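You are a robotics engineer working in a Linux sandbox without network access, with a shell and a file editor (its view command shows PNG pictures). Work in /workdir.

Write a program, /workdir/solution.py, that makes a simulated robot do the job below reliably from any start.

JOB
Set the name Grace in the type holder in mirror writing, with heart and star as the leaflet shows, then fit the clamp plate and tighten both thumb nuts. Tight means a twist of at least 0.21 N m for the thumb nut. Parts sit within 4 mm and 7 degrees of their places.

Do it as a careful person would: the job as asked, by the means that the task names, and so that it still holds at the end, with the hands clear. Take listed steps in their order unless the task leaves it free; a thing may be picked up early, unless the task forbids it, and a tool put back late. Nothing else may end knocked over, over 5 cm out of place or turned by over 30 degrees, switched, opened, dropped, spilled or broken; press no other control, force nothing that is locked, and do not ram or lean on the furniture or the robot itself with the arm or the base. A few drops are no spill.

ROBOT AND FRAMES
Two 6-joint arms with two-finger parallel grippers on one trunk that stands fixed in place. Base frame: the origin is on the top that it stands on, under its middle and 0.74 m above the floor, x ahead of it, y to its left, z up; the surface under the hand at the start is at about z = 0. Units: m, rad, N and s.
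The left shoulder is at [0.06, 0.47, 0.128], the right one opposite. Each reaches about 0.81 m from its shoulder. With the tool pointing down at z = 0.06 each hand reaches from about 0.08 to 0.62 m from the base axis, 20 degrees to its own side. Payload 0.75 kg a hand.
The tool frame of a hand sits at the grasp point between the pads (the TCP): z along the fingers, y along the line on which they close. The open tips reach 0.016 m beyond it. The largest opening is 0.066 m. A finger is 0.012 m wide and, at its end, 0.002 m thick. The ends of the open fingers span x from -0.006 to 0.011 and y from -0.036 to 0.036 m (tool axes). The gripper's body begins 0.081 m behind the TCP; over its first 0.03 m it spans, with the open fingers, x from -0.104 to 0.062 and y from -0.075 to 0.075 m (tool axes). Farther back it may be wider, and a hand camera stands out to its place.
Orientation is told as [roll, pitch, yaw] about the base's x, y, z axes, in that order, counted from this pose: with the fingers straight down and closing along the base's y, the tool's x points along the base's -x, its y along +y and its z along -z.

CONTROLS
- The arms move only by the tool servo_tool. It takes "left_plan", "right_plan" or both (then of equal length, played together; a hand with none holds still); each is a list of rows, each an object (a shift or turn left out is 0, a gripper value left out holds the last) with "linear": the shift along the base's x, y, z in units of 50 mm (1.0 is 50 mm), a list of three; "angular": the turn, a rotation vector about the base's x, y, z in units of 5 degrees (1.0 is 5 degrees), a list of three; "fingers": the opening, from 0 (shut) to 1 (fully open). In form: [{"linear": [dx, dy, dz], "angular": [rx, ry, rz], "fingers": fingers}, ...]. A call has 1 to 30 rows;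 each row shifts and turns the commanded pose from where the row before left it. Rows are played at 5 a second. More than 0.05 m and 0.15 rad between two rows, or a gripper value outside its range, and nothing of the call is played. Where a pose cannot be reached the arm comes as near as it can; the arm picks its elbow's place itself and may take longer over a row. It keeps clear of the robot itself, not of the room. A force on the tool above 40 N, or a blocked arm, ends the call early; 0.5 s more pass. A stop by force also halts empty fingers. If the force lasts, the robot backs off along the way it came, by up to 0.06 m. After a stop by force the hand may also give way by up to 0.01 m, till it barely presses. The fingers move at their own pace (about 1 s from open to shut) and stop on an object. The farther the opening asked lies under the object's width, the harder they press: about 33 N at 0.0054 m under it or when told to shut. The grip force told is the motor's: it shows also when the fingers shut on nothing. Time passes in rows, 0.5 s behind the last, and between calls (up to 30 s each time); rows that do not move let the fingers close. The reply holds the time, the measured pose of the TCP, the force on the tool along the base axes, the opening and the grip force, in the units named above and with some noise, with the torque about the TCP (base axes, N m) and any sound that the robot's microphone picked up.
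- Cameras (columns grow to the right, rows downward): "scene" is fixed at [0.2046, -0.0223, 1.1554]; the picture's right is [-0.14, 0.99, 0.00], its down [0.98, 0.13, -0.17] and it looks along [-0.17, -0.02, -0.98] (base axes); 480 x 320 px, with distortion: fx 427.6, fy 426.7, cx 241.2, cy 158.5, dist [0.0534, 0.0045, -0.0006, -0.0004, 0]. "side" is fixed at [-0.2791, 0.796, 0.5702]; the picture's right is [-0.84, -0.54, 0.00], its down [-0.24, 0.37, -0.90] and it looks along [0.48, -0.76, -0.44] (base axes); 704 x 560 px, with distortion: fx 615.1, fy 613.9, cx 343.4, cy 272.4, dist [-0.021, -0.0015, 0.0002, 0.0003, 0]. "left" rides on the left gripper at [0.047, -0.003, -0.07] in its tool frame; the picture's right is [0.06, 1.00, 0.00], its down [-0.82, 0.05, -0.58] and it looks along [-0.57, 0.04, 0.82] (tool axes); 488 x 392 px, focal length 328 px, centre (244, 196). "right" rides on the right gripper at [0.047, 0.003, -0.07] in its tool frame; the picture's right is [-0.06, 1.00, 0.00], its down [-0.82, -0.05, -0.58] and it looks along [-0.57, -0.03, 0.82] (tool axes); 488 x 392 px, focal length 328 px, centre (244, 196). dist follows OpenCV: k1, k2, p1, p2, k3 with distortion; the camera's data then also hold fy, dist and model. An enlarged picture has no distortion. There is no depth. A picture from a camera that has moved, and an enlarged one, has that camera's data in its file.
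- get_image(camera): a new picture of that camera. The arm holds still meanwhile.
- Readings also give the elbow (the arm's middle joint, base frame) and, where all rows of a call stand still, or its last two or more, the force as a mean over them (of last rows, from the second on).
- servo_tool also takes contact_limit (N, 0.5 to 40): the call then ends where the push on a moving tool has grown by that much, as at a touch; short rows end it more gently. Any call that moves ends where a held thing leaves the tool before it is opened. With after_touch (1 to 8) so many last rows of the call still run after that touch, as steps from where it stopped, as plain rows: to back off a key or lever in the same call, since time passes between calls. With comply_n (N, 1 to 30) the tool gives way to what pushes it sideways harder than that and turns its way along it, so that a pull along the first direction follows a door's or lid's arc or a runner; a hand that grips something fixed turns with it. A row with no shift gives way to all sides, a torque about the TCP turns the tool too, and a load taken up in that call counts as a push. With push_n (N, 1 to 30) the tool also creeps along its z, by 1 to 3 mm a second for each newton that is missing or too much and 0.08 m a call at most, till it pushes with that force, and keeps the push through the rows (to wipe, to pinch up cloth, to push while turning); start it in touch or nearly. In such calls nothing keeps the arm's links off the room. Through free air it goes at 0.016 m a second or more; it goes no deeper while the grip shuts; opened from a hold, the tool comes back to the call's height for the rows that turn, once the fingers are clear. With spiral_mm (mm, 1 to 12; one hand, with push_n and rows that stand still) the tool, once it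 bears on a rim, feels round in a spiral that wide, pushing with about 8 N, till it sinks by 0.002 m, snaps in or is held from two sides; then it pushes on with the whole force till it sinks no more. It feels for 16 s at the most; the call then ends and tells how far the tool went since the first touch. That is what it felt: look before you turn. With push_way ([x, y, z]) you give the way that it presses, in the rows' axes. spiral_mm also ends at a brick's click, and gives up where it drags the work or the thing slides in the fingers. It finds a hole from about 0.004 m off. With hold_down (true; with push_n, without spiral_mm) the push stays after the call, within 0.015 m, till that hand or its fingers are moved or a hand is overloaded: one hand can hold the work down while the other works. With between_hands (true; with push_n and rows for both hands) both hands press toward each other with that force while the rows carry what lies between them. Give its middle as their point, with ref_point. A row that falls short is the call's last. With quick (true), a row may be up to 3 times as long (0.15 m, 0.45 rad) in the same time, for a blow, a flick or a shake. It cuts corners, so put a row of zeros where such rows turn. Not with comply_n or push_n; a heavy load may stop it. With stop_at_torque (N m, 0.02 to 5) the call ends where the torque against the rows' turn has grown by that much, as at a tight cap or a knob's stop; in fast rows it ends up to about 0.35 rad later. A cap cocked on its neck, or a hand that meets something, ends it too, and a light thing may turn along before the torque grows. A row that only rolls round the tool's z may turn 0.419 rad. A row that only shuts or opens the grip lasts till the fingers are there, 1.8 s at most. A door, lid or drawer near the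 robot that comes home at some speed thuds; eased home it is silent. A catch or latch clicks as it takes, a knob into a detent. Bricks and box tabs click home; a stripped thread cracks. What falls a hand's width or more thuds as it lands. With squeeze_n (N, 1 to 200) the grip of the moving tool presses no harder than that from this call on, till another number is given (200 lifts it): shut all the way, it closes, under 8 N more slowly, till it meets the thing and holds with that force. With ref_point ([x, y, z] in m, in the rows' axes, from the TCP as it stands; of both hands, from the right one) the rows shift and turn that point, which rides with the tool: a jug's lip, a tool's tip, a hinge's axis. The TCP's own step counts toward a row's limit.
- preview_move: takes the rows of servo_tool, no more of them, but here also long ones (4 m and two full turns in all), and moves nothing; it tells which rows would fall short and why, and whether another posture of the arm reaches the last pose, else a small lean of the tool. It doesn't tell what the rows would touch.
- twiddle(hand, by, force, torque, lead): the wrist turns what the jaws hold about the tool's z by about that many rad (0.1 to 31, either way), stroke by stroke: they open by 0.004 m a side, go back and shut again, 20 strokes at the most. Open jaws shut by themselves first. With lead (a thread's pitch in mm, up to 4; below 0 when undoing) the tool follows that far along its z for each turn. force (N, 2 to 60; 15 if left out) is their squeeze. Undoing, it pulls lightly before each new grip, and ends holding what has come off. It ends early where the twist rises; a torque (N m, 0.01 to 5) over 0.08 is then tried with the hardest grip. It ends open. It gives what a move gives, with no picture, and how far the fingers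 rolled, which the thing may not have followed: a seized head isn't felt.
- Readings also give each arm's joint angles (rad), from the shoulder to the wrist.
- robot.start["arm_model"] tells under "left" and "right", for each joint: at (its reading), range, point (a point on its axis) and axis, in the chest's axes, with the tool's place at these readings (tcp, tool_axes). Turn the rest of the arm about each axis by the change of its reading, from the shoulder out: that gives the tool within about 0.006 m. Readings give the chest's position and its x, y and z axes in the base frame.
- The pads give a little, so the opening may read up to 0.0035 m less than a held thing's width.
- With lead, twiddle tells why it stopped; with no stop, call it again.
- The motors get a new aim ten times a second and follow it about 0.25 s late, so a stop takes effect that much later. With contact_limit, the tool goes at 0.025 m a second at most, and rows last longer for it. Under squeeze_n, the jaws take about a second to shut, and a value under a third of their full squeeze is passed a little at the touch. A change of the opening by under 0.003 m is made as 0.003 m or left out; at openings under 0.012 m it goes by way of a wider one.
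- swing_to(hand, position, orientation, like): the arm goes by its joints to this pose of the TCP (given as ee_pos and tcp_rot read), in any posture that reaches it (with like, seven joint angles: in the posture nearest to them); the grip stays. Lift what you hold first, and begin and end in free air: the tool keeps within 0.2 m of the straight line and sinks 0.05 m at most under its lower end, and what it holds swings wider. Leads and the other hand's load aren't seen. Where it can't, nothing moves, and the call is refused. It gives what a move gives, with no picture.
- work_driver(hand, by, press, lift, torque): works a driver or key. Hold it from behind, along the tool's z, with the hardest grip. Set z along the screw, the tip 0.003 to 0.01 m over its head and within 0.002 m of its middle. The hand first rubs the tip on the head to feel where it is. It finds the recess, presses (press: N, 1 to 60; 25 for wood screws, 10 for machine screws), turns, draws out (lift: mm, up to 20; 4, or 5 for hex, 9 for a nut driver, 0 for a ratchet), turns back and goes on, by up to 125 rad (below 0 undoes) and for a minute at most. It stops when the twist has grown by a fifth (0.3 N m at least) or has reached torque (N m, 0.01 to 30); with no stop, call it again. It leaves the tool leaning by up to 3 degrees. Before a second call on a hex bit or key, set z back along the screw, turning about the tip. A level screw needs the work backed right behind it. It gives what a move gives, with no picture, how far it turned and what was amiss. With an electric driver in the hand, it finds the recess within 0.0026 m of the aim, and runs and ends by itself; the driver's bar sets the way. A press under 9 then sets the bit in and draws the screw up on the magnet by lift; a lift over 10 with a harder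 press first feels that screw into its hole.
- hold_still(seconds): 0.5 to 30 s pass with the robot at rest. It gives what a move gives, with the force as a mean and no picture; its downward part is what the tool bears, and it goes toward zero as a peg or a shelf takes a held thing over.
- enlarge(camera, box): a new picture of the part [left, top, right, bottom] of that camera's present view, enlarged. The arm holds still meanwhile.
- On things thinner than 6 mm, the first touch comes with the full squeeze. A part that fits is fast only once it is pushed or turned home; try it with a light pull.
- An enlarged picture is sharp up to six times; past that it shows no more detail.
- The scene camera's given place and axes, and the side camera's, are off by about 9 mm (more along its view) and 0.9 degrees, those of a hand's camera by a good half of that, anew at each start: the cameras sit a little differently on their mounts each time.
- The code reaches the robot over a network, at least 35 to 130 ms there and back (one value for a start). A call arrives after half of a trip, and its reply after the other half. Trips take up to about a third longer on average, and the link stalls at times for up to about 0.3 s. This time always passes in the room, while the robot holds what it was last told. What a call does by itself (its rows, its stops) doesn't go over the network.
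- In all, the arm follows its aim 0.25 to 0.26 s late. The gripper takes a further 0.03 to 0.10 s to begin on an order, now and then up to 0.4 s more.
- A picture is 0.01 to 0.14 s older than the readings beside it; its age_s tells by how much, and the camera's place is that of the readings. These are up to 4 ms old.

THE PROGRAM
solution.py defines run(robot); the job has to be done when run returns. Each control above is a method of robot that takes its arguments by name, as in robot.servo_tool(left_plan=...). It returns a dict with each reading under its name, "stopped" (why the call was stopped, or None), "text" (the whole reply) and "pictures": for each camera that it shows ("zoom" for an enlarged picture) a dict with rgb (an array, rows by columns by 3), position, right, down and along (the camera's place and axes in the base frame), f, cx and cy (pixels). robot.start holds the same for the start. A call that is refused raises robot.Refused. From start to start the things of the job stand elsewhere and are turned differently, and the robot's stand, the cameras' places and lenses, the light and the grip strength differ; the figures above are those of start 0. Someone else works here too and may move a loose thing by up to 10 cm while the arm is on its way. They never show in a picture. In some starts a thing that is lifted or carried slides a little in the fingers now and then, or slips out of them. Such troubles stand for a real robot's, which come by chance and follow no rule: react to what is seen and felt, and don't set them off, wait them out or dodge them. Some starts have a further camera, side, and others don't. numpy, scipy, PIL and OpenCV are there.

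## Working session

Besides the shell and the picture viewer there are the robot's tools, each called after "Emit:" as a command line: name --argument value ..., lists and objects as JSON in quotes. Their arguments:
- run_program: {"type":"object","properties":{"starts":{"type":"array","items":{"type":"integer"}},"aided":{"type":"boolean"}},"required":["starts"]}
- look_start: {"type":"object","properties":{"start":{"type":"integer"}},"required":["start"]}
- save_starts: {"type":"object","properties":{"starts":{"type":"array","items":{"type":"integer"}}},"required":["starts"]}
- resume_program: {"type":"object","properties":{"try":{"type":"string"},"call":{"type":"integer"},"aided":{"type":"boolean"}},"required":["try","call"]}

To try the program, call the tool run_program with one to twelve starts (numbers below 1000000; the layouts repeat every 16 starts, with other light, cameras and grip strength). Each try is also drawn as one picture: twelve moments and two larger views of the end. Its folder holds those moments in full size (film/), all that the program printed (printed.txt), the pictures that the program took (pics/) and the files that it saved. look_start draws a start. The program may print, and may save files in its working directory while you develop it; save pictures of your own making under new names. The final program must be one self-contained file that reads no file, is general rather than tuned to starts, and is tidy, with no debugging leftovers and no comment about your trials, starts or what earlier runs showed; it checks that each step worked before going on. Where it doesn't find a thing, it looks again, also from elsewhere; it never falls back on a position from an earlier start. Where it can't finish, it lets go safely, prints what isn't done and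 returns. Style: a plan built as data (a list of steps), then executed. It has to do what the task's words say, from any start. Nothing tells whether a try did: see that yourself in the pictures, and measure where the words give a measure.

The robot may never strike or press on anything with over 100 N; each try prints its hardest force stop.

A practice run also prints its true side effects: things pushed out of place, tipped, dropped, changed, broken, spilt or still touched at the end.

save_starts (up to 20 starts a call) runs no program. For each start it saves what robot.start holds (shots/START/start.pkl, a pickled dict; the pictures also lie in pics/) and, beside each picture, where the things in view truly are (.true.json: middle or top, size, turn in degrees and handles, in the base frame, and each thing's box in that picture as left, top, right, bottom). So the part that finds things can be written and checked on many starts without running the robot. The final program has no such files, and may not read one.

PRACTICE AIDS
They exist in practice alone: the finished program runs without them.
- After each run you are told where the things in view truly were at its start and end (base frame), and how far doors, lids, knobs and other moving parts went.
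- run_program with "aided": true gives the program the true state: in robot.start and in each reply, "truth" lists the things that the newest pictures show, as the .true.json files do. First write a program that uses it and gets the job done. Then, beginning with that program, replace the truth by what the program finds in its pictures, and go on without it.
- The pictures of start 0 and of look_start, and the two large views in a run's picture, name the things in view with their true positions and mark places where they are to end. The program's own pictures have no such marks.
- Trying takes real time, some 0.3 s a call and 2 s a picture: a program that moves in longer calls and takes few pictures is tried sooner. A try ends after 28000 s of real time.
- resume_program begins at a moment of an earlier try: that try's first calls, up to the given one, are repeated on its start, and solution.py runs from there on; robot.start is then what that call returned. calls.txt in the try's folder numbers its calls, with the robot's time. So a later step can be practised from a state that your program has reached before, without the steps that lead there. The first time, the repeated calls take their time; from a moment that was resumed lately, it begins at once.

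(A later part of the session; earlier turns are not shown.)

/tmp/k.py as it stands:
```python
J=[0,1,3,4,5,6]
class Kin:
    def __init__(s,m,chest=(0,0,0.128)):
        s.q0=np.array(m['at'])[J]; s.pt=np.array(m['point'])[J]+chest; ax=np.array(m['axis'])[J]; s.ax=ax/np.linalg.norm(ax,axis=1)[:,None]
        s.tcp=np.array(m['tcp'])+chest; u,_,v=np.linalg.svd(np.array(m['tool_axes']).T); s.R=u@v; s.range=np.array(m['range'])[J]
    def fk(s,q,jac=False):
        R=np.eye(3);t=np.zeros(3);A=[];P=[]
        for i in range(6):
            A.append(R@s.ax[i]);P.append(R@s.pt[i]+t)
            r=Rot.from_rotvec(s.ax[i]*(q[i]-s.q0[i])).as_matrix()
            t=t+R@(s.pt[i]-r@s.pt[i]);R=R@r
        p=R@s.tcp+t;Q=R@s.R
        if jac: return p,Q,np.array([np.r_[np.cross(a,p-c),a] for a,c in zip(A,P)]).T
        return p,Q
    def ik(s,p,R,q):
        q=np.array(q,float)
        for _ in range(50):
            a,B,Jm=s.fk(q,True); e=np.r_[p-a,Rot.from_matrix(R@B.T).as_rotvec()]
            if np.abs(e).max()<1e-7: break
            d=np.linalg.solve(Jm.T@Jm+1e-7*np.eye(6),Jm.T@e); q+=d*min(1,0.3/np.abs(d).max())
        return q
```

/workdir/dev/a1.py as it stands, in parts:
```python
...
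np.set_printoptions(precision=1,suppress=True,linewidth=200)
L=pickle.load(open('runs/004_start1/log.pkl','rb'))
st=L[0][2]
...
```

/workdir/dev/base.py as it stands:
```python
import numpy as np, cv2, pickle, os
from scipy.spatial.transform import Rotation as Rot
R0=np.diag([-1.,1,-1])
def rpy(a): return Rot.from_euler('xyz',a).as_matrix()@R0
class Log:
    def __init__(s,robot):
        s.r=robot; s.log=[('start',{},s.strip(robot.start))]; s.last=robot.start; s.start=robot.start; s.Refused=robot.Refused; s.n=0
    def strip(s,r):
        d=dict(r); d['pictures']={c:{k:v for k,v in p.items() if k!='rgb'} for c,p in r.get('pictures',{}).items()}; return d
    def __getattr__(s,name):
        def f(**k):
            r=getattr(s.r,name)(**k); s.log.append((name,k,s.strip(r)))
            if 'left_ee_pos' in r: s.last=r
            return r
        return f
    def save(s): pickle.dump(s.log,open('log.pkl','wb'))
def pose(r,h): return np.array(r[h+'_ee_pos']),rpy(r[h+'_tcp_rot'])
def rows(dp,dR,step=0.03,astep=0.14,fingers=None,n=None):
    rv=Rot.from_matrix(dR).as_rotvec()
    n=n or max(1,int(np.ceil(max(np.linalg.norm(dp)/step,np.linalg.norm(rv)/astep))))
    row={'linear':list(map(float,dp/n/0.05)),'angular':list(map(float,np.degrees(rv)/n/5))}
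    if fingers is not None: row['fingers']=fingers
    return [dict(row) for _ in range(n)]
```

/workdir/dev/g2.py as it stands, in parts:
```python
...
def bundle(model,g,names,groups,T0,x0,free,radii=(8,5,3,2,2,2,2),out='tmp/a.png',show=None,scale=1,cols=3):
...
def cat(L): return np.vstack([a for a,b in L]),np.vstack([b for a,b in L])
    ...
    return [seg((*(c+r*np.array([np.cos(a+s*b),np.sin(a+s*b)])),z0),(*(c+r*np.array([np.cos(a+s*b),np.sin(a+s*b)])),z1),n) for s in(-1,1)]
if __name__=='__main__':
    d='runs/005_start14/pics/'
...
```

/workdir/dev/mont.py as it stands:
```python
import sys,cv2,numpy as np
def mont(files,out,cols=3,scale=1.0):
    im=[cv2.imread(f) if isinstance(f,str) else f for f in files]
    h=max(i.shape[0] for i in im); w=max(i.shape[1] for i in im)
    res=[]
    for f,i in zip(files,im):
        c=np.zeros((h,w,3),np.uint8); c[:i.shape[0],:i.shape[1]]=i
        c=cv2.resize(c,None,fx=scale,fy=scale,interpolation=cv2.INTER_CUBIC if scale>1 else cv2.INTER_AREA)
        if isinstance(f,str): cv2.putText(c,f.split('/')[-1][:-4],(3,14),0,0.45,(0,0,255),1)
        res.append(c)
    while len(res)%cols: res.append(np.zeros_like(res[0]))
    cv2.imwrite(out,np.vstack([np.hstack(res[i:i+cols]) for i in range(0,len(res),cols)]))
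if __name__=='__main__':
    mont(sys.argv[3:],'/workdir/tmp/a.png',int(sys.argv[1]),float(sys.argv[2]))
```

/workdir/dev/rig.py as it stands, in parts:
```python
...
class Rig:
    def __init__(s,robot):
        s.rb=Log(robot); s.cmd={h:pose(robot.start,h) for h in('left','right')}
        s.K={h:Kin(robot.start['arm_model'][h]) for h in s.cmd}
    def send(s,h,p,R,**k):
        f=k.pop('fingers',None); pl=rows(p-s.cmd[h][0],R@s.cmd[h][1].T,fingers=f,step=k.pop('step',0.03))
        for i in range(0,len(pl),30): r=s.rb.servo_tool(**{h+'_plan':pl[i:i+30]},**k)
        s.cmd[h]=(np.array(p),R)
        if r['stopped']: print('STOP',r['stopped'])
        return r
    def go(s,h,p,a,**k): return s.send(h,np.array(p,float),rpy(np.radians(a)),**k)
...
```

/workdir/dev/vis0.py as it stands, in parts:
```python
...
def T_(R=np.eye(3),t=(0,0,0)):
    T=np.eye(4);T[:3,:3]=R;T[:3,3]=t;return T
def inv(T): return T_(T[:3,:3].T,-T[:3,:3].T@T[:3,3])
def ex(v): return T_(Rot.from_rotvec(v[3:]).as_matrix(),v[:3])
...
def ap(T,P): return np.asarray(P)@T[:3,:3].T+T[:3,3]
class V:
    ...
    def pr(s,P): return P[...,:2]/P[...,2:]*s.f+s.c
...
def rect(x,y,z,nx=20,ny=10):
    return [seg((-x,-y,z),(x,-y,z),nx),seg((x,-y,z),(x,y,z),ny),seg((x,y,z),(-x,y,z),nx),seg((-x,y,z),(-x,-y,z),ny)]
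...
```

View /workdir/tmp/a.png

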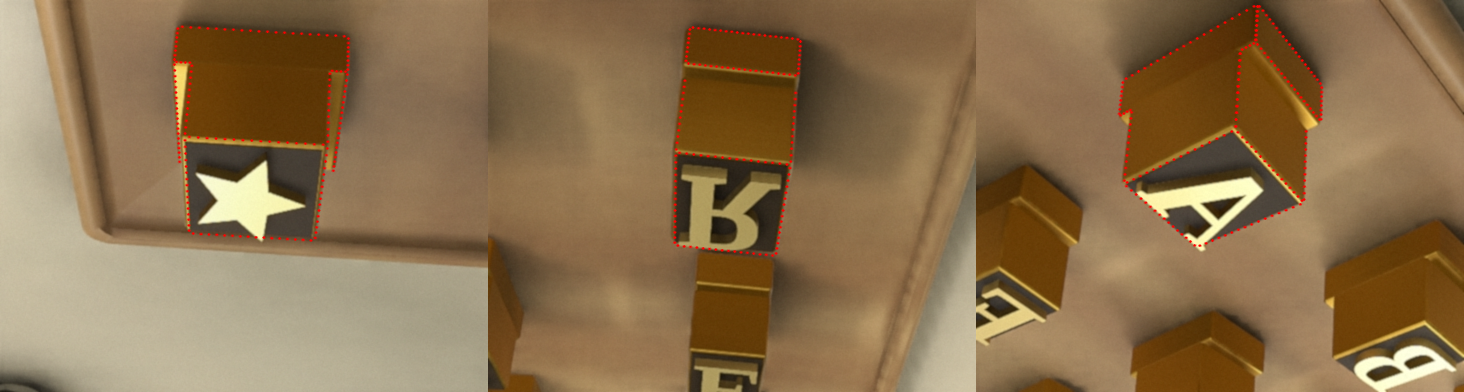

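```bash
cd /workdir; cat > dev/g5.py <<'E'
import sys;sys.path.insert(0,'dev')
from g2 import *
d='runs/006_start14/pics/'
N=['A','B','C','E','G','K','R','heart','star']; W0=[19,16,17,15,18,19,17,20,20]
Z={'star':8,'E':15,'C':21,'A':28,'R':35,'G':42,'heart':49,'B':55,'K':62}
TC=T_(Rot.from_euler('z',-88,degrees=True).as_matrix(),(.228,.063,.005))
TT=[T_(Rot.from_euler('z',[-3,3,0][i%3],degrees=True).as_matrix(),((i%3-1)*.055,(1-i//3)*.052,0)) for i in range(9)]
names=N+['Ld','Hb']; g=np.r_[np.array(W0)*1e-3-.001,.0195,.0212]
G=[[V(d+'%03d_zoom.png'%Z[n]),V(d+'%03d_left.png'%(Z[n]-1))] for n in N]
X=[]
for k,(vz,v) in enumerate(G):
    hsv=cv2.cvtColor(v.bgr,cv2.COLOR_BGR2HSV); m=((hsv[...,2]<95)&(hsv[...,1]<110)).astype(np.uint8)
    m=cv2.morphologyEx(m,cv2.MORPH_CLOSE,np.ones((11,11),np.uint8)); cs,_=cv2.findContours(m,0,2); U=[]
    for c in cs:
        h=cv2.convexHull(c); a=cv2.contourArea(h); x,y,w,hh=cv2.boundingRect(h)
        if 300<a<3500 and x>0 and y>0 and x+w<487 and y+hh<391: M=cv2.moments(h); U.append((M['m10']/M['m00'],M['m01']/M['m00']))
    U=np.array(U); P=np.array([t[:3,3]+[0,0,.0212] for t in TT]); x=np.array([0,.005,-.01,0,0,0])
    for it in range(3):
        p=v.pr(ap(inv(v.T@ex(x))@TC,P)); D=np.linalg.norm(p[:,None]-U,axis=2); j=D.argmin(0); ok=D.min(0)<(45,15,8)[it]
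        x=least_squares(lambda x:np.r_[(v.pr(ap(inv(v.T@ex(x))@TC,P[j[ok]]))-U[ok]).ravel(),(x-[0,.005,-.01,0,0,0])*[100,100,100,100,100,100]],x,loss='soft_l1').x
    print(N[k],ok.sum(),x*1e3); X.append(x)
import g2,vis0
def model(g,cam):
    E=[]
    for i,t in enumerate(TT):
        for P,Tn in rect(g[i]/2,g[9]/2,g[10],12,12): E.append((ap(t,P),Tn@t[:3,:3].T))
    return cat(E)
fe=vis0.find_edges
def fe2(v,uv,n,r):
    d,m=fe(v,uv,n,r,pol=-np.ones(len(uv))); x=np.clip(np.round(uv-n*3).astype(int),0,[487,391]); return d,m*(v.im[x[:,1],x[:,0],0]>60)
g2.find_edges=fe2
g,X=bundle(model,g,names,G,[TC]*9,X,names[:10],radii=(5,4,3,2,2),show=['008','007','014','015','048','049'])
pickle.dump((g,X),open('tmp/g5.pkl','wb'))
E
python3 dev/g5.py
```

```text
A 2 [ -2.82  19.27 -40.18  -0.92  -5.2   12.63]
B 1 [ 1.94  3.68 -9.72  0.22  0.33  0.05]
C 1 [ 0.89  6.37 -9.53 -0.21  0.12  0.04]
E 3 [-3.06  7.42 -4.11  3.75  7.47 -9.59]
G 3 [ -0.46   5.47 -16.81  -3.67  -1.58 -15.38]
K 1 [-5.32  6.97 -9.17 -0.32 -0.68 -0.25]
R 3 [ -1.08   4.79  -1.19   0.62   3.09 -15.66]
heart 2 [-1.92  3.85 -3.54 -0.97  1.02 -7.63]
star 2 [ -0.56   4.65  -5.08  -0.54   3.06 -25.61]
5 A=18.45 B=15.06 C=15.37 E=13.57 G=17.27 K=16.60 R=19.31 heart=20.07 star=18.12 Ld=19.48 Hb=21.20 med 0.69
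4 A=18.64 B=15.49 C=15.18 E=13.32 G=17.40 K=16.59 R=18.25 heart=20.56 star=18.04 Ld=19.57 Hb=21.20 med 0.5
3 A=18.79 B=15.45 C=15.07 E=13.45 G=17.47 K=16.99 R=17.12 heart=20.35 star=18.16 Ld=19.55 Hb=21.20 med 0.32
2 A=18.88 B=15.41 C=15.20 E=13.48 G=17.49 K=17.16 R=17.12 heart=20.11 star=18.34 Ld=19.46 Hb=21.20 med 0.2
2 A=19.08 B=15.64 C=15.18 E=13.51 G=17.53 K=17.29 R=17.13 heart=20.12 star=18.36 Ld=19.43 Hb=21.20 med 0.2
[ -3.2   14.44 -38.24] [-1.09 -0.19  0.47]
[ 7.18  4.95 -5.85] [ 0.37 -2.16 -1.14]
[-1.56  7.65 -7.05] [ 1.07  1.04 -0.55]
[-4.79  8.94 -4.07] [ 0.33  1.11 -0.63]
[  4.15   7.99 -17.01] [ 0.56 -1.74 -1.76]
[  9.31   7.58 -15.04] [-0.94 -4.85 -2.01]
[-0.14  3.49 -5.95] [-0.14  0.4  -0.73]
[ 2.42 -3.51  0.18] [-2.35 -1.21 -1.5 ]
[-0.46 11.33 -4.26] [ 2.22 -0.16 -1.41]
```

View /workdir/tmp/a.png

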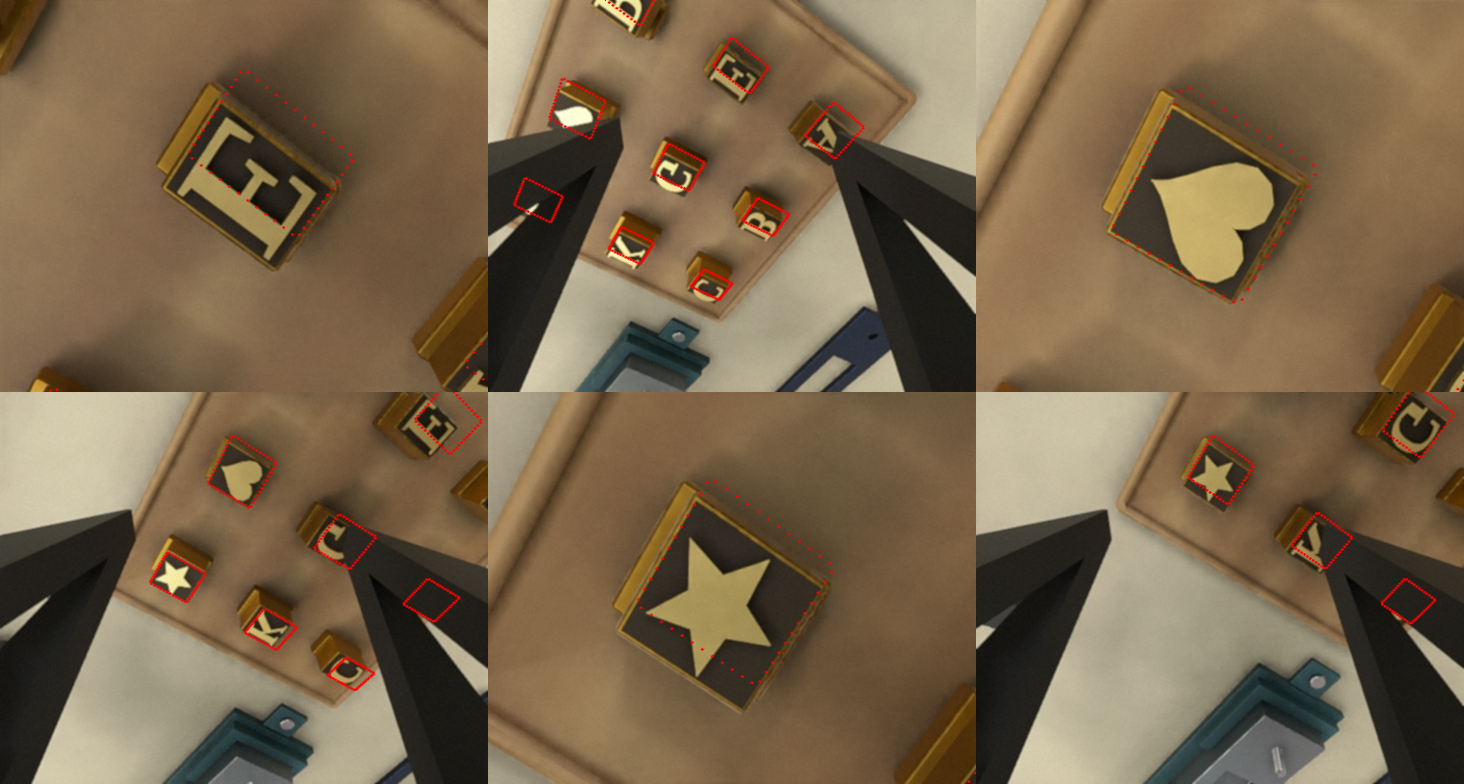

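```bash
cd /workdir; cat > dev/g6.py <<'E'
import sys;sys.path.insert(0,'dev')
from g2 import *
import g2,vis0
d='runs/006_start14/pics/'
N=['A','B','C','E','G','K','R','heart','star']; W0=[19,16,17,15,18,19,17,20,20]
Z={'star':8,'E':15,'C':21,'A':28,'R':35,'G':42,'heart':49,'B':55,'K':62}
TC=T_(Rot.from_euler('z',-88,degrees=True).as_matrix(),(.228,.063,.005))
TT=[T_(Rot.from_euler('z',[-3,3,0][i%3],degrees=True).as_matrix(),((i%3-1)*.055,(1-i//3)*.052,0)) for i in range(9)]
Ld,Hb,Hg=.0196,.0212,.023
fe=vis0.find_edges
g2.find_edges=lambda v,uv,n,r: fe(v,uv,n,r,pol=np.ones(len(uv)))
GL={};ims=[];XX={}
for i,n in enumerate(N):
    v=V(d+'%03d_zoom.png'%Z[n]); T0=TC@TT[i]
    b=v.im; m=((b[...,0]<100)&(b[...,2]>.66*b[...,0])).astype(np.uint8); m=cv2.morphologyEx(m,cv2.MORPH_OPEN,np.ones((3,3),np.uint8))
    m[:60]=0;m[340:]=0;m[:,:90]=0;m[:,400:]=0
    m=cv2.morphologyEx(m,cv2.MORPH_CLOSE,np.ones((25,25),np.uint8)); c=max(cv2.findContours(m,0,1)[0],key=cv2.contourArea)
    box=cv2.boxPoints(cv2.minAreaRect(c)); w=W0[i]*1e-3-.001
    P=np.array([(sx*w/2,sy*Ld/2,Hb) for sx in(-1,1) for sy in(-1,1)]); p=v.pr(ap(inv(v.T)@T0,P)); p+=box.mean(0)-p.mean(0)
    U=box[np.linalg.norm(p[:,None]-box,axis=2).argmin(1)]
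    x=least_squares(lambda x:np.r_[(v.pr(ap(inv(v.T@ex(x))@T0,P))-U).ravel(),x[3:5]*2000],np.zeros(6)).x
    for r in(5,3,2,2):
        T=inv(v.T@ex(x))@T0; P,Tn=cat(rect(w/2,Ld/2,Hb,30,30)); uv=v.pr(ap(T,P)); t=v.pr(ap(T,P+1e-4*Tn))-uv; t/=np.linalg.norm(t,axis=1)[:,None]; nn=np.c_[t[:,1],-t[:,0]]
        nn*=np.sign(((uv-uv.mean(0))*nn).sum(1))[:,None]; dd,mm=fe(v,uv,nn,r,pol=np.ones(len(uv))); q=uv+nn*dd[:,None]
        s=least_squares(lambda y:np.r_[((v.pr(ap(inv(v.T@ex(y[:6]))@T0,cat(rect(y[6]/2,Ld/2,Hb,30,30))[0]))-q)*nn).sum(1)*(mm>10),y[3:5]*300],np.r_[x,w],loss='cauchy',f_scale=.5,x_scale=1e-3);x=s.x[:6];w=s.x[6]
    T=inv(v.T@ex(x))@T0; k=np.arange(-.013,.013,.00005); X,Y=np.meshgrid(k,-k); uv=v.pr(ap(T,np.dstack([X,Y,0*X+Hg]))).astype(np.float32)
    o=cv2.remap(v.bgr,uv[...,0],uv[...,1],cv2.INTER_CUBIC); gr=cv2.GaussianBlur(o[...,1].astype(np.float32),(0,0),1.5); ins=(abs(X)<w/2+.0003)&(abs(Y)<Ld/2)
    hi=np.percentile(gr[ins],92); lo=np.percentile(gr[ins],15); mk=((gr>lo+.53*(hi-lo))&ins&(o[...,0]>.42*o[...,1])).astype(np.uint8); mk=cv2.morphologyEx(mk,cv2.MORPH_OPEN,np.ones((3,3),np.uint8))
    nl,lab,st,_=cv2.connectedComponentsWithStats(mk); mk=(lab==1+st[1:,4].argmax()).astype(np.uint8)
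    cs=[c for c in cv2.findContours(mk,cv2.RETR_CCOMP,1)[0] if cv2.contourArea(c)>500]; GL[n]=[]
    for c in cs:
        a=cv2.approxPolyDP(c,2.6,True)[:,0]
        # refit the corners as intersections of lines fitted to the sides
        cc=c[:,0].astype(float); idx=[np.where((c[:,0]==p).all(1))[0][0] for p in a]; Ls=[]
        for j in range(len(a)):
            i0,i1=idx[j],idx[(j+1)%len(a)]; pts=cc[np.arange(i0,i1+1 if i1>i0 else i1+1+len(cc))%len(cc)]; t=len(pts)//6; pts=pts[t:len(pts)-t]
            l=cv2.fitLine(pts.astype(np.float32),2,0,.01,.01).ravel(); Ls.append((np.array([-l[1],l[0]]),l[2:]))
        b=[]
        for j in range(len(a)):
            A=np.array([Ls[j-1][0],Ls[j][0],[.15,0],[0,.15]]); y=np.r_[Ls[j-1][0]@Ls[j-1][1],Ls[j][0]@Ls[j][1],.15*a[j]]; b.append(np.linalg.lstsq(A,y,rcond=None)[0])
        b=np.array(b); GL[n].append(np.c_[-.013+b[:,0]*.00005,.013-b[:,1]*.00005]); cv2.polylines(o,[np.round(b).astype(np.int32)],True,(0,0,255),1)
    allp=np.vstack(GL[n]); print(n,'dark w',round(w*1e3,2),'npts',len(allp),allp.min(0)*1e3,allp.max(0)*1e3,x[:3]*1e3,np.degrees(x[3:])); ims.append(o); XX[n]=x
mont(ims,'tmp/a.png',5,.55); pickle.dump((GL,XX),open('tmp/glyphs.pkl','wb'))
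E
python3 dev/g6.py
```

```text
A dark w 56.07 npts 12 [-13.    -4.36] [-3.8   9.75] [  18.85  130.33 -324.56] [-0.  0. -1.]
B dark w 14.76 npts 41 [-4.57 -9.45] [7.65 9.75] [-22.3   11.62 -26.63] [-0.    0.   22.53]
C dark w 15.11 npts 43 [-6.85 -8.19] [6.91 8.1 ] [ 0.46  4.28 -7.2 ] [ 0. -0. -1.]Traceback (most recent call last):
  File "/workdir/dev/g6.py", line 28, in <module>
    hi=np.percentile(gr[ins],92); lo=np.percentile(gr[ins],15); mk=((gr>lo+.53*(hi-lo))&ins&(o[...,0]>.42*o[...,1])).astype(np.uint8); mk=cv2.morphologyEx(mk,cv2.MORPH_OPEN,np.ones((3,3),np.uint8))
    return _quantile_unchecked(
        a, q, axis, out, overwrite_input, method, keepdims, weights)
    return _ureduce(a,
                    func=_quantile_ureduce_func,
    ...<5 lines>...
                    overwrite_input=overwrite_input,
                    method=method)
    r = func(a, **kwargs)
    result = _quantile(arr,
                       quantiles=q,
    ...<2 lines>...
                       out=out,
                       weights=wgt)
    slices_having_nans = np.isnan(arr[-1, ...])
                                  ~~~^^^^^^^^^
IndexError: index -1 is out of bounds for axis 0 with size 0
```

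View /workdir/tmp/a.png

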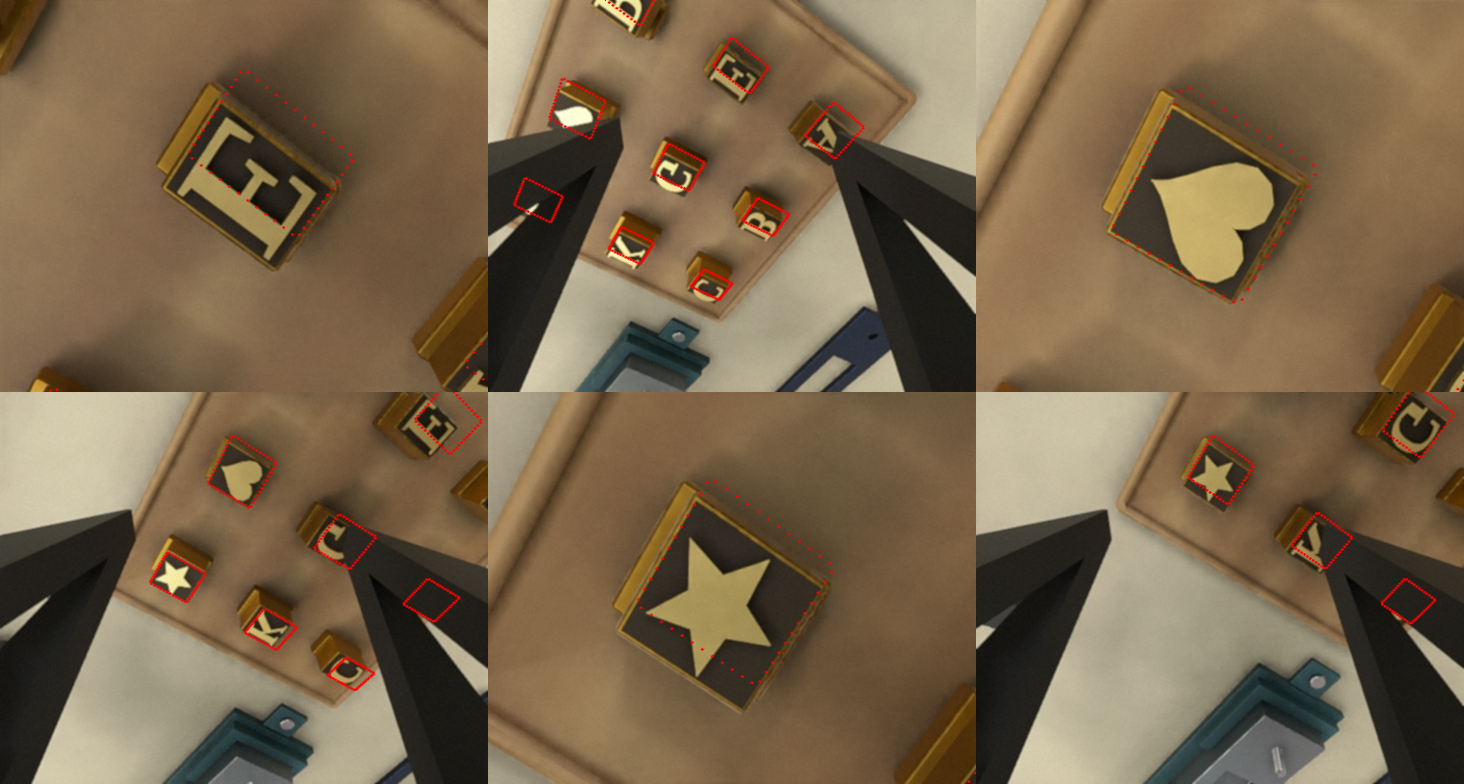

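```bash
cd /workdir; python3 - <<'E'
import re
s=open('dev/g6.py').read()
s=s.replace("m=((b[...,0]<100)&(b[...,2]>.66*b[...,0])).astype(np.uint8); m=cv2.morphologyEx(m,cv2.MORPH_OPEN,np.ones((3,3),np.uint8))","m=((b[...,0]<95)&(b[...,2]>.62*b[...,0])&(b[...,1]>.74*b[...,0])).astype(np.uint8); m=cv2.morphologyEx(m,cv2.MORPH_OPEN,np.ones((3,3),np.uint8))")
s=s.replace("m=cv2.morphologyEx(m,cv2.MORPH_CLOSE,np.ones((25,25),np.uint8)); c=max(cv2.findContours(m,0,1)[0],key=cv2.contourArea)","c=np.argwhere(m)[:,::-1].astype(np.float32); print(len(c),cv2.minAreaRect(c))")
open('dev/g6.py','w').write(s)
import cv2
im=cv2.imread('runs/006_start14/pics/015_zoom.png')[:,:,::-1]
print(im[170,275],im[215,245],im[150,190],im[100,300],im[300,100],im[200,230])
E
python3 dev/g6.py 2>&1 | tail -20
```

```text
[32 28 21] [168 147  88] [81 63 31] [83 67 44] [133 105  78] [168 147  89]
8388 ((250.42816162109375, 191.54135131835938), (136.60374450683594, 120.49411010742188), 36.09828567504883)
Traceback (most recent call last):
  File "/workdir/dev/g6.py", line 42, in <module>
    allp=np.vstack(GL[n]); print(n,'dark w',round(w*1e3,2),'npts',len(allp),allp.min(0)*1e3,allp.max(0)*1e3,x[:3]*1e3,np.degrees(x[3:])); ims.append(o); XX[n]=x
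ValueError: need at least one array to concatenate
```

```bash
cd /workdir; sed -i 's/^    for r in(5,3,2,2):/    print(x*1e3,U.ravel(),p.ravel())\n    for r in(5,3,2,2):/' dev/g6.py; python3 dev/g6.py 2>&1 | head -4; python3 -c "
import cv2,json
print(open('runs/006_start14/pics/028_zoom.json').read())"
```

```text
8388 ((250.42816162109375, 191.54135131835938), (136.60374450683594, 120.49411010742188), 36.09828567504883)
[  1.52   7.33 -13.81  -0.01  -0.01 -22.34] [230.74 102.62 341.11 183.1  159.74 199.98 270.12 280.46] [228.53  89.73 348.02 179.9  154.44 207.4  270.73 289.14]
Traceback (most recent call last):
  File "/workdir/dev/g6.py", line 43, in <module>
{"position": [0.267, 0.1369, 0.167], "right": [0.8317, 0.555, -0.012], "down": [0.4996, -0.7389, 0.4521], "along": [0.242, -0.382, -0.8919], "f": 989.1, "cx": 244.0, "cy": 545.4, "age_s": 0.04}
```

```bash
cd /workdir; sed -i 's/^    print(x\*1e3,U.ravel(),p.ravel())//; s/x=s.x\[:6\];w=s.x\[6\]/x=s.x[:6];w=s.x[6]; print(r,x*1e3,w,(mm>10).reshape(4,-1).sum(1),np.median(dd.reshape(4,-1),1))/' dev/g6.py; python3 dev/g6.py 2>&1 | head -6
```

```text
8388 ((250.42816162109375, 191.54135131835938), (136.60374450683594, 120.49411010742188), 36.09828567504883)
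5 [ -0.26  -5.17  17.82   0.03  -0.05 -17.5 ] 0.014070250462166634 [27 28  0 28] [ 1.44  0.6   5.5  -1.05]
3 [ -6.63 -50.2  131.58   0.17  -0.27 -17.54] 9.502093749313478e-05 [30 25  0 22] [-0.01 -0.11  0.23  0.17]
2 [ -6.48 -50.26 131.22   0.    -0.   -17.5 ] 0.0007621292303322516 [30  0  0  0] [ 0.    0.   -0.04 -0.46]
2 [ -6.65 -50.37 131.99   0.    -0.   -17.31] 0.0013519448266376226 [6 0 0 0] [-0.14 -0.5  -0.12  0.  ]
Traceback (most recent call last):
```

```bash
cd /workdir; python3 - <<'E'
s=open('dev/g6.py').read()
s=s.replace("; print(r,x*1e3,w,(mm>10).reshape(4,-1).sum(1),np.median(dd.reshape(4,-1),1))","; cnt=(mm>5).reshape(4,-1).sum(1)").replace("*(mm>10),y[3:5]*300]","*(mm>5),y[3:5]*300,(y[2]+.009)*300]").replace("for r in(5,3,2,2)","for r in(9,5,3,2,2)").replace("; print(len(c),cv2.minAreaRect(c))","").replace("'npts',","cnt,'npts',")
open('dev/g6.py','w').write(s)
E
python3 dev/g6.py 2>&1 | tail -20
```

```text
A dark w 16.86 [30 29 26 27] npts 30 [-7.75 -8.18] [7.8 7.8] [ 0.96  3.84 -4.95] [-0.   -0.   -0.95]
B dark w 14.19 [30 28 25 27] npts 50 [-6.47 -8.19] [6.52 7.8 ] [ 0.62  3.89 -5.16] [-0.   -0.   -1.03]
C dark w 14.9 [30 30 27 27] npts 39 [-6.75 -8.19] [6.82 7.81] [ 0.35  3.56 -5.27] [-0. -0. -1.]
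E dark w 13.8 [30 28 27 28] npts 38 [-6.17 -8.15] [6.31 8.21] [ 1.32  4.89 -8.36] [-0.   -0.   -0.97]
G dark w 16.55 [30 30 27 30] npts 45 [-7.6  -8.21] [7.68 8.21] [ 1.07  4.72 -8.64] [ 0.   -0.   -1.04]
K dark w 17.77 [30 28 26 30] npts 37 [-8.2  -8.16] [8.27 8.2 ] [ 0.31  4.57 -8.41] [ 0.   -0.   -1.01]
R dark w 15.93 [30 30 30 29] npts 41 [-7.33 -8.15] [7.37 8.2 ] [ 1.28  4.85 -8.58] [-0.   -0.   -1.03]
heart dark w 18.29 [30 30 30 28] npts 21 [-8.46 -7.91] [8.54 8.22] [ 0.95  4.38 -8.72] [ 0.   -0.   -1.06]
star dark w 19.19 [30 30 29 29] npts 14 [-8.87 -8.23] [8.86 8.09] [ 0.73  3.92 -8.42] [-0.   -0.   -1.05]
```

View /workdir/tmp/a.png

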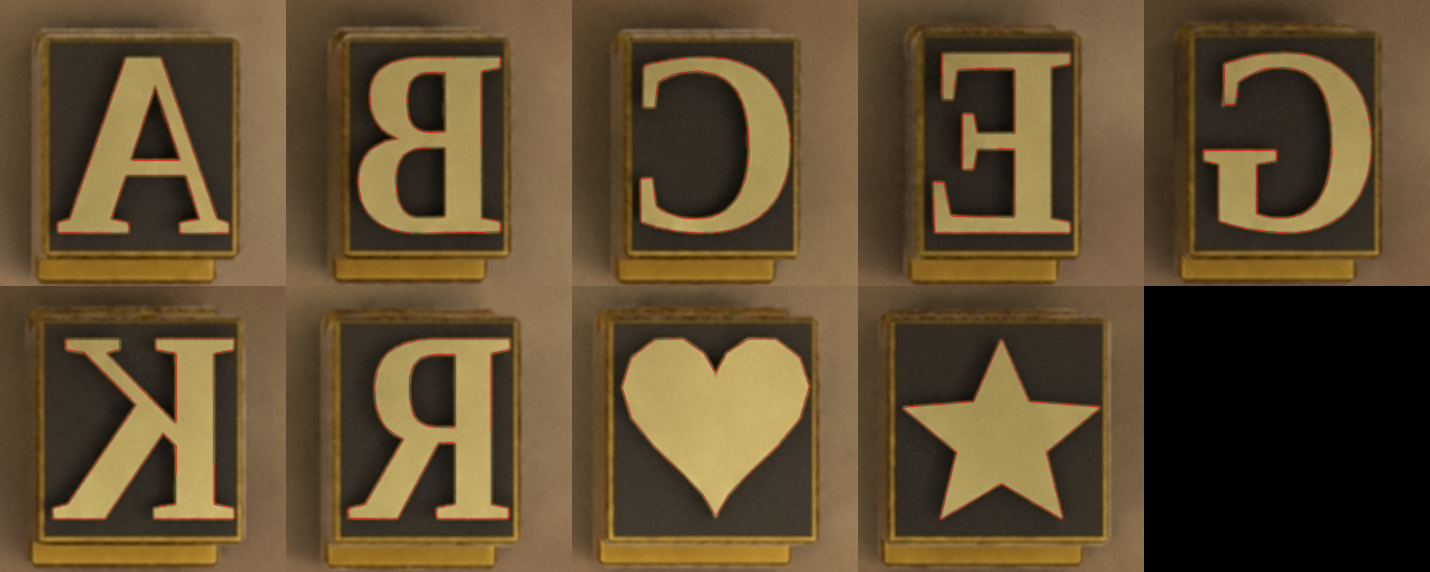

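```bash
cd /workdir
python3 - <<'E'
import cv2,sys,glob,numpy as np
sys.path.insert(0,'/workdir/dev')
from mont import mont
d='/workdir/runs/006_start14/pics/'
fs=sorted(glob.glob(d+'*zoom.png'))[-5:];print(fs); fl=sorted(glob.glob(d+'*left.png'))[-5:];print(fl)
ims=[(255*(cv2.imread(f)/255.)**.5).astype(np.uint8) for f in [fs[0],fs[2],fs[4],fl[0],fl[2],fl[4]]]
mont(ims,'/workdir/tmp/a.png',3)
E
```

```text
['/workdir/runs/006_start14/pics/090_zoom.png', '/workdir/runs/006_start14/pics/095_zoom.png', '/workdir/runs/006_start14/pics/099_zoom.png', '/workdir/runs/006_start14/pics/104_zoom.png', '/workdir/runs/006_start14/pics/108_zoom.png']
['/workdir/runs/006_start14/pics/089_left.png', '/workdir/runs/006_start14/pics/094_left.png', '/workdir/runs/006_start14/pics/098_left.png', '/workdir/runs/006_start14/pics/103_left.png', '/workdir/runs/006_start14/pics/107_left.png']
```

View /workdir/tmp/a.png

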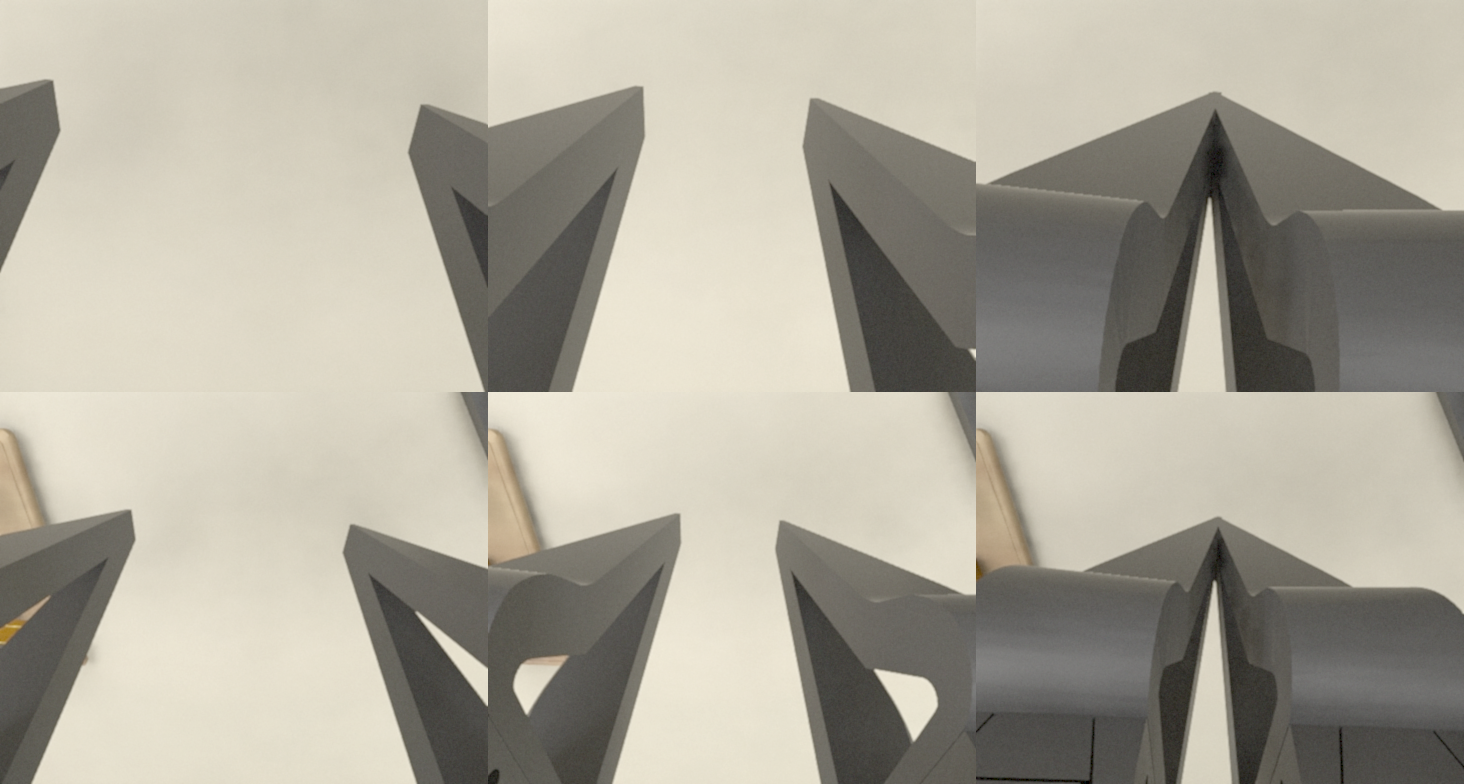

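```bash
cd /workdir; cat > dev/e4.py <<'E'
def run(robot):
    g=Rig(robot); rng=np.random.default_rng(1)
    T={t['name']:t for t in robot.start['truth']}
    H=np.array(T['type holder']['centre'])+[0,.0625,.002]
    g.go('left',[.3,.45,.2],[0,0,0])
    g.go('right',[H[0],H[1]+.03,.15],[0,0,90])
    g.go('right',[H[0],H[1]+.03,.1],[0,0,90]); r=g.rb.hold_still(seconds=1)
    K=g.K['right']; q0=K.ik(*g.cmd['right'],np.array(r['right_joint angles'])[J])
    seq=list(np.arange(0,.04,.0025))+list(np.arange(.04,-.04,-.0025))+list(np.arange(-.04,0.031,.0025))
    for i,a in enumerate(seq):
        g.send('right',*K.fk(q0+a*np.array([1,1,-1,1,1,1])))
        if i%3==0: g.rb.get_image(camera='right')
    for i in range(30):
        yaw=rng.choice([90,90,-90,0,45,135]) if i%5 else 90
        d=Rot.from_euler('z',yaw,degrees=True).apply([1,0,0]); z=rng.uniform(.09,.16)
        p=H+[0,rng.uniform(-.05,.05),0]-d*(z-.08)*.3; p[2]=z
        g.go('right',p,[rng.uniform(-10,10),rng.uniform(-10,10),yaw+rng.uniform(-10,10)]); g.rb.hold_still(seconds=.5); g.rb.get_image(camera='right')
    g.rb.save()
E
cat dev/base.py /tmp/k.py dev/rig.py dev/e4.py > solution.py
```

```text
(no output)
```

Emit:
run_program --starts '[14,3]' --aided true

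```text
start 14: the program ran to its end; ended at 172 s after 197 calls; force stops 0; side effects: none; picture: runs/007_start14/film.png
truly, at the start (base frame, m): star type middle [0.179, 0.005, 0.017], turned -88.0 degrees; letter e type middle [0.226, 0.118, 0.017], turned -91.0 degrees; letter c type middle [0.283, 0.01, 0.017], turned -88.0 degrees; letter a type middle [0.278, 0.12, 0.017], turned -91.0 degrees; letter r type middle [0.174, 0.115, 0.017], turned -91.0 degrees; letter g type middle [0.228, 0.063, 0.017], turned -85.0 degrees; heart type middle [0.176, 0.06, 0.017], turned -85.0 degrees; clamp plate middle [0.427, -0.072, 0.003], turned 95.0 degrees; thumb nut middle [0.122, -0.114, 0.008], turned -29.0 degrees; thumb nut middle [0.132, -0.359, 0.008], turned 171.0 degrees; type holder middle [0.3, -0.263, 0.024], turned -90.0 degrees; letter b type middle [0.28, 0.065, 0.017], turned -85.0 degrees; type case middle [0.228, 0.063, 0.004], turned -88.0 degrees; letter k type middle [0.231, 0.008, 0.017], turned -88.0 degrees; plate rest middle [0.41, -0.37, 0.007], turned -90.0 degrees; leaflet middle [0.627, -0.191, 0.133], turned -86.0 degrees
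truly, at the end (base frame, m): star type middle [0.179, 0.005, 0.017], turned -88.0 degrees; letter e type middle [0.226, 0.118, 0.017], turned -91.0 degrees; letter c type middle [0.283, 0.01, 0.017], turned -88.0 degrees; letter a type middle [0.278, 0.12, 0.017], turned -91.0 degrees; letter r type middle [0.174, 0.115, 0.017], turned -91.0 degrees; letter g type middle [0.228, 0.063, 0.017], turned -85.0 degrees; heart type middle [0.176, 0.06, 0.017], turned -85.0 degrees; clamp plate middle [0.427, -0.072, 0.003], turned 95.0 degrees; thumb nut middle [0.122, -0.114, 0.008], turned -29.0 degrees; thumb nut middle [0.132, -0.359, 0.008], turned 171.0 degrees; type holder middle [0.3, -0.263, 0.024], turned -90.0 degrees; plate rest middle [0.41, -0.37, 0.007], turned -90.0 degrees; letter k type middle [0.231, 0.008, 0.017], turned -88.0 degrees; leaflet middle [0.627, -0.191, 0.133], turned -86.0 degrees; letter b type middle [0.28, 0.065, 0.017], turned -85.0 degrees; type case middle [0.228, 0.063, 0.004], turned -88.0 degrees

start 3: the program ran to its end; ended at 185 s after 197 calls; force stops 0; side effects: none; picture: runs/007_start3/film.png
truly, at the start (base frame, m): star type middle [0.178, 0.11, 0.017], turned -118.0 degrees; letter e type middle [0.275, 0.184, 0.017], turned -121.0 degrees; letter c type middle [0.27, 0.062, 0.017], turned -118.0 degrees; letter a type middle [0.321, 0.159, 0.017], turned -121.0 degrees; letter r type middle [0.229, 0.208, 0.017], turned -121.0 degrees; letter g type middle [0.25, 0.135, 0.017], turned -115.0 degrees; heart type middle [0.204, 0.159, 0.017], turned -115.0 degrees; clamp plate middle [0.339, -0.271, 0.017], turned -101.0 degrees; thumb nut middle [0.131, -0.365, 0.008], turned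 163.0 degrees; thumb nut middle [0.423, -0.184, 0.008], turned 30.0 degrees; letter b type middle [0.296, 0.111, 0.017], turned -115.0 degrees; type case middle [0.25, 0.135, 0.004], turned -118.0 degrees; letter k type middle [0.224, 0.086, 0.017], turned -118.0 degrees; type holder middle [0.25, -0.213, 0.024], turned -90.0 degrees; plate rest middle [0.339, -0.271, 0.007], turned -101.0 degrees; leaflet middle [0.569, -0.225, 0.133], turned -90.0 degrees
truly, at the end (base frame, m): star type middle [0.178, 0.11, 0.017], turned -118.0 degrees; letter e type middle [0.275, 0.184, 0.017], turned -121.0 degrees; letter c type middle [0.27, 0.062, 0.017], turned -118.0 degrees; letter a type middle [0.321, 0.159, 0.017], turned -121.0 degrees; letter r type middle [0.229, 0.208, 0.017], turned -121.0 degrees; letter g type middle [0.25, 0.135, 0.017], turned -115.0 degrees; heart type middle [0.204, 0.159, 0.017], turned -115.0 degrees; clamp plate middle [0.339, -0.271, 0.017], turned -101.0 degrees; thumb nut middle [0.131, -0.365, 0.008], turned 163.0 degrees; thumb nut middle [0.423, -0.184, 0.008], turned 30.0 degrees; type holder middle [0.25, -0.213, 0.024], turned -90.0 degrees; plate rest middle [0.339, -0.271, 0.007], turned -101.0 degrees; leaflet middle [0.569, -0.225, 0.133], turned -90.0 degrees; letter k type middle [0.224, 0.086, 0.017], turned -118.0 degrees; letter b type middle [0.296, 0.111, 0.017], turned -115.0 degrees; notebook middle [0.6, 0.47, 0.007], turned -97.0 degrees
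```

Emit:
save_starts --starts '[16,17,18,19,20,21,22,23,24,25,26,27,28,29,30,31,32,33,34,35]'

```text
shots/16: start.pkl, pics/000_scene.true.json, pics/000_right.true.json, pics/000_left.true.json, pics/000_side.true.json
shots/17: start.pkl, pics/000_scene.true.json, pics/000_right.true.json, pics/000_left.true.json, pics/000_side.true.json
shots/18: start.pkl, pics/000_scene.true.json, pics/000_right.true.json, pics/000_left.true.json, pics/000_side.true.json
shots/19: start.pkl, pics/000_scene.true.json, pics/000_right.true.json, pics/000_left.true.json, pics/000_side.true.json
shots/20: start.pkl, pics/000_scene.true.json, pics/000_right.true.json, pics/000_left.true.json, pics/000_side.true.json
shots/21: start.pkl, pics/000_scene.true.json, pics/000_right.true.json, pics/000_left.true.json, pics/000_side.true.json
shots/22: start.pkl, pics/000_scene.true.json, pics/000_right.true.json, pics/000_left.true.json, pics/000_side.true.json
shots/23: start.pkl, pics/000_scene.true.json, pics/000_right.true.json, pics/000_left.true.json, pics/000_side.true.json
shots/24: start.pkl, pics/000_scene.true.json, pics/000_right.true.json, pics/000_left.true.json, pics/000_side.true.json
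shots/25: start.pkl, pics/000_scene.true.json, pics/000_right.true.json, pics/000_left.true.json, pics/000_side.true.json
shots/26: start.pkl, pics/000_scene.true.json, pics/000_right.true.json, pics/000_left.true.json, pics/000_side.true.json
shots/27: start.pkl, pics/000_scene.true.json, pics/000_right.true.json, pics/000_left.true.json, pics/000_side.true.json
shots/28: start.pkl, pics/000_scene.true.json, pics/000_right.true.json, pics/000_left.true.json, pics/000_side.true.json
shots/29: start.pkl, pics/000_scene.true.json, pics/000_right.true.json, pics/000_left.true.json, pics/000_side.true.json
shots/30: start.pkl, pics/000_scene.true.json, pics/000_right.true.json, pics/000_left.true.json, pics/000_side.true.json
shots/31: start.pkl, pics/000_scene.true.json, pics/000_right.true.json, pics/000_left.true.json, pics/000_side.true.json
shots/32: start.pkl, pics/000_scene.true.json, pics/000_right.true.json, pics/000_left.true.json, pics/000_side.true.json
shots/33: start.pkl, pics/000_scene.true.json, pics/000_right.true.json, pics/000_left.true.json, pics/000_side.true.json
shots/34: start.pkl, pics/000_scene.true.json, pics/000_right.true.json, pics/000_left.true.json, pics/000_side.true.json
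shots/35: start.pkl, pics/000_scene.true.json, pics/000_right.true.json, pics/000_left.true.json, pics/000_side.true.json
```

```bash
cd /workdir; ls runs; cat > dev/a2.py <<'E'
import sys;sys.path.insert(0,'dev')
from base import *; from kin import *
def track(run,h):
    L=pickle.load(open(run+'/log.pkl','rb')); st=L[0][2]; K=Kin(st['arm_model'][h]); p,R=pose(st,h); out=[]
    for i,(n,k,r) in enumerate(L):
        if h+'_plan' not in k: continue
        for row in k[h+'_plan']:
            p=p+np.array(row['linear'])*.05; R=Rot.from_rotvec(np.radians(5*np.array(row['angular']))).as_matrix()@R
        q=np.array(r[h+'_joint angles'])[J]; out.append((i,K.ik(p,R,q),K.ik(*pose(r,h),q)))
    return K,L,out
def plot(series,out,cols=3,size=(440,260)):
    from mont import mont
    ims=[]
    for title,curves in series:
        im=np.full((size[1],size[0],3),255,np.uint8); X=np.concatenate([c[0] for c in curves]);Y=np.concatenate([c[1] for c in curves])
        fx=lambda x:(10+(x-X.min())/(np.ptp(X)+1e-9)*(size[0]-20)); fy=lambda y:(size[1]-10-(y-Y.min())/(np.ptp(Y)+1e-9)*(size[1]-35))
        if Y.min()<0<Y.max(): cv2.line(im,(0,int(fy(0))),(size[0],int(fy(0))),(200,200,200))
        for c,col in zip(curves,[(200,0,0),(0,0,220),(0,150,0),(0,0,0)]):
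            pts=np.c_[fx(np.array(c[0])),fy(np.array(c[1]))].astype(np.int32); cv2.polylines(im,[pts],False,col,1)
            for q in pts: cv2.circle(im,tuple(map(int,q)),2,col,-1)
        cv2.putText(im,f'{title} x[{X.min():.0f},{X.max():.0f}] y[{Y.min():.1f},{Y.max():.1f}]',(5,15),0,.45,(0,0,0)); ims.append(im)
    mont(ims,out,cols)
if __name__=='__main__':
    import glob
    O=[track(r,'right')[2][2:80] for r in sorted(glob.glob('runs/*'))[-2:]]
    plot([(f'j{j+1} q-qc vs qc',[([(o[1][j]-oo[0][1][j])*1e3 for o in oo],[(o[2][j]-o[1][j])*1e3 for o in oo]) for oo in O]) for j in range(6)],'tmp/a.png')
E
python3 dev/a2.py
```

```text
002_start1
003_start1
004_start1
005_start14
006_start14
007_start14
007_start3
```

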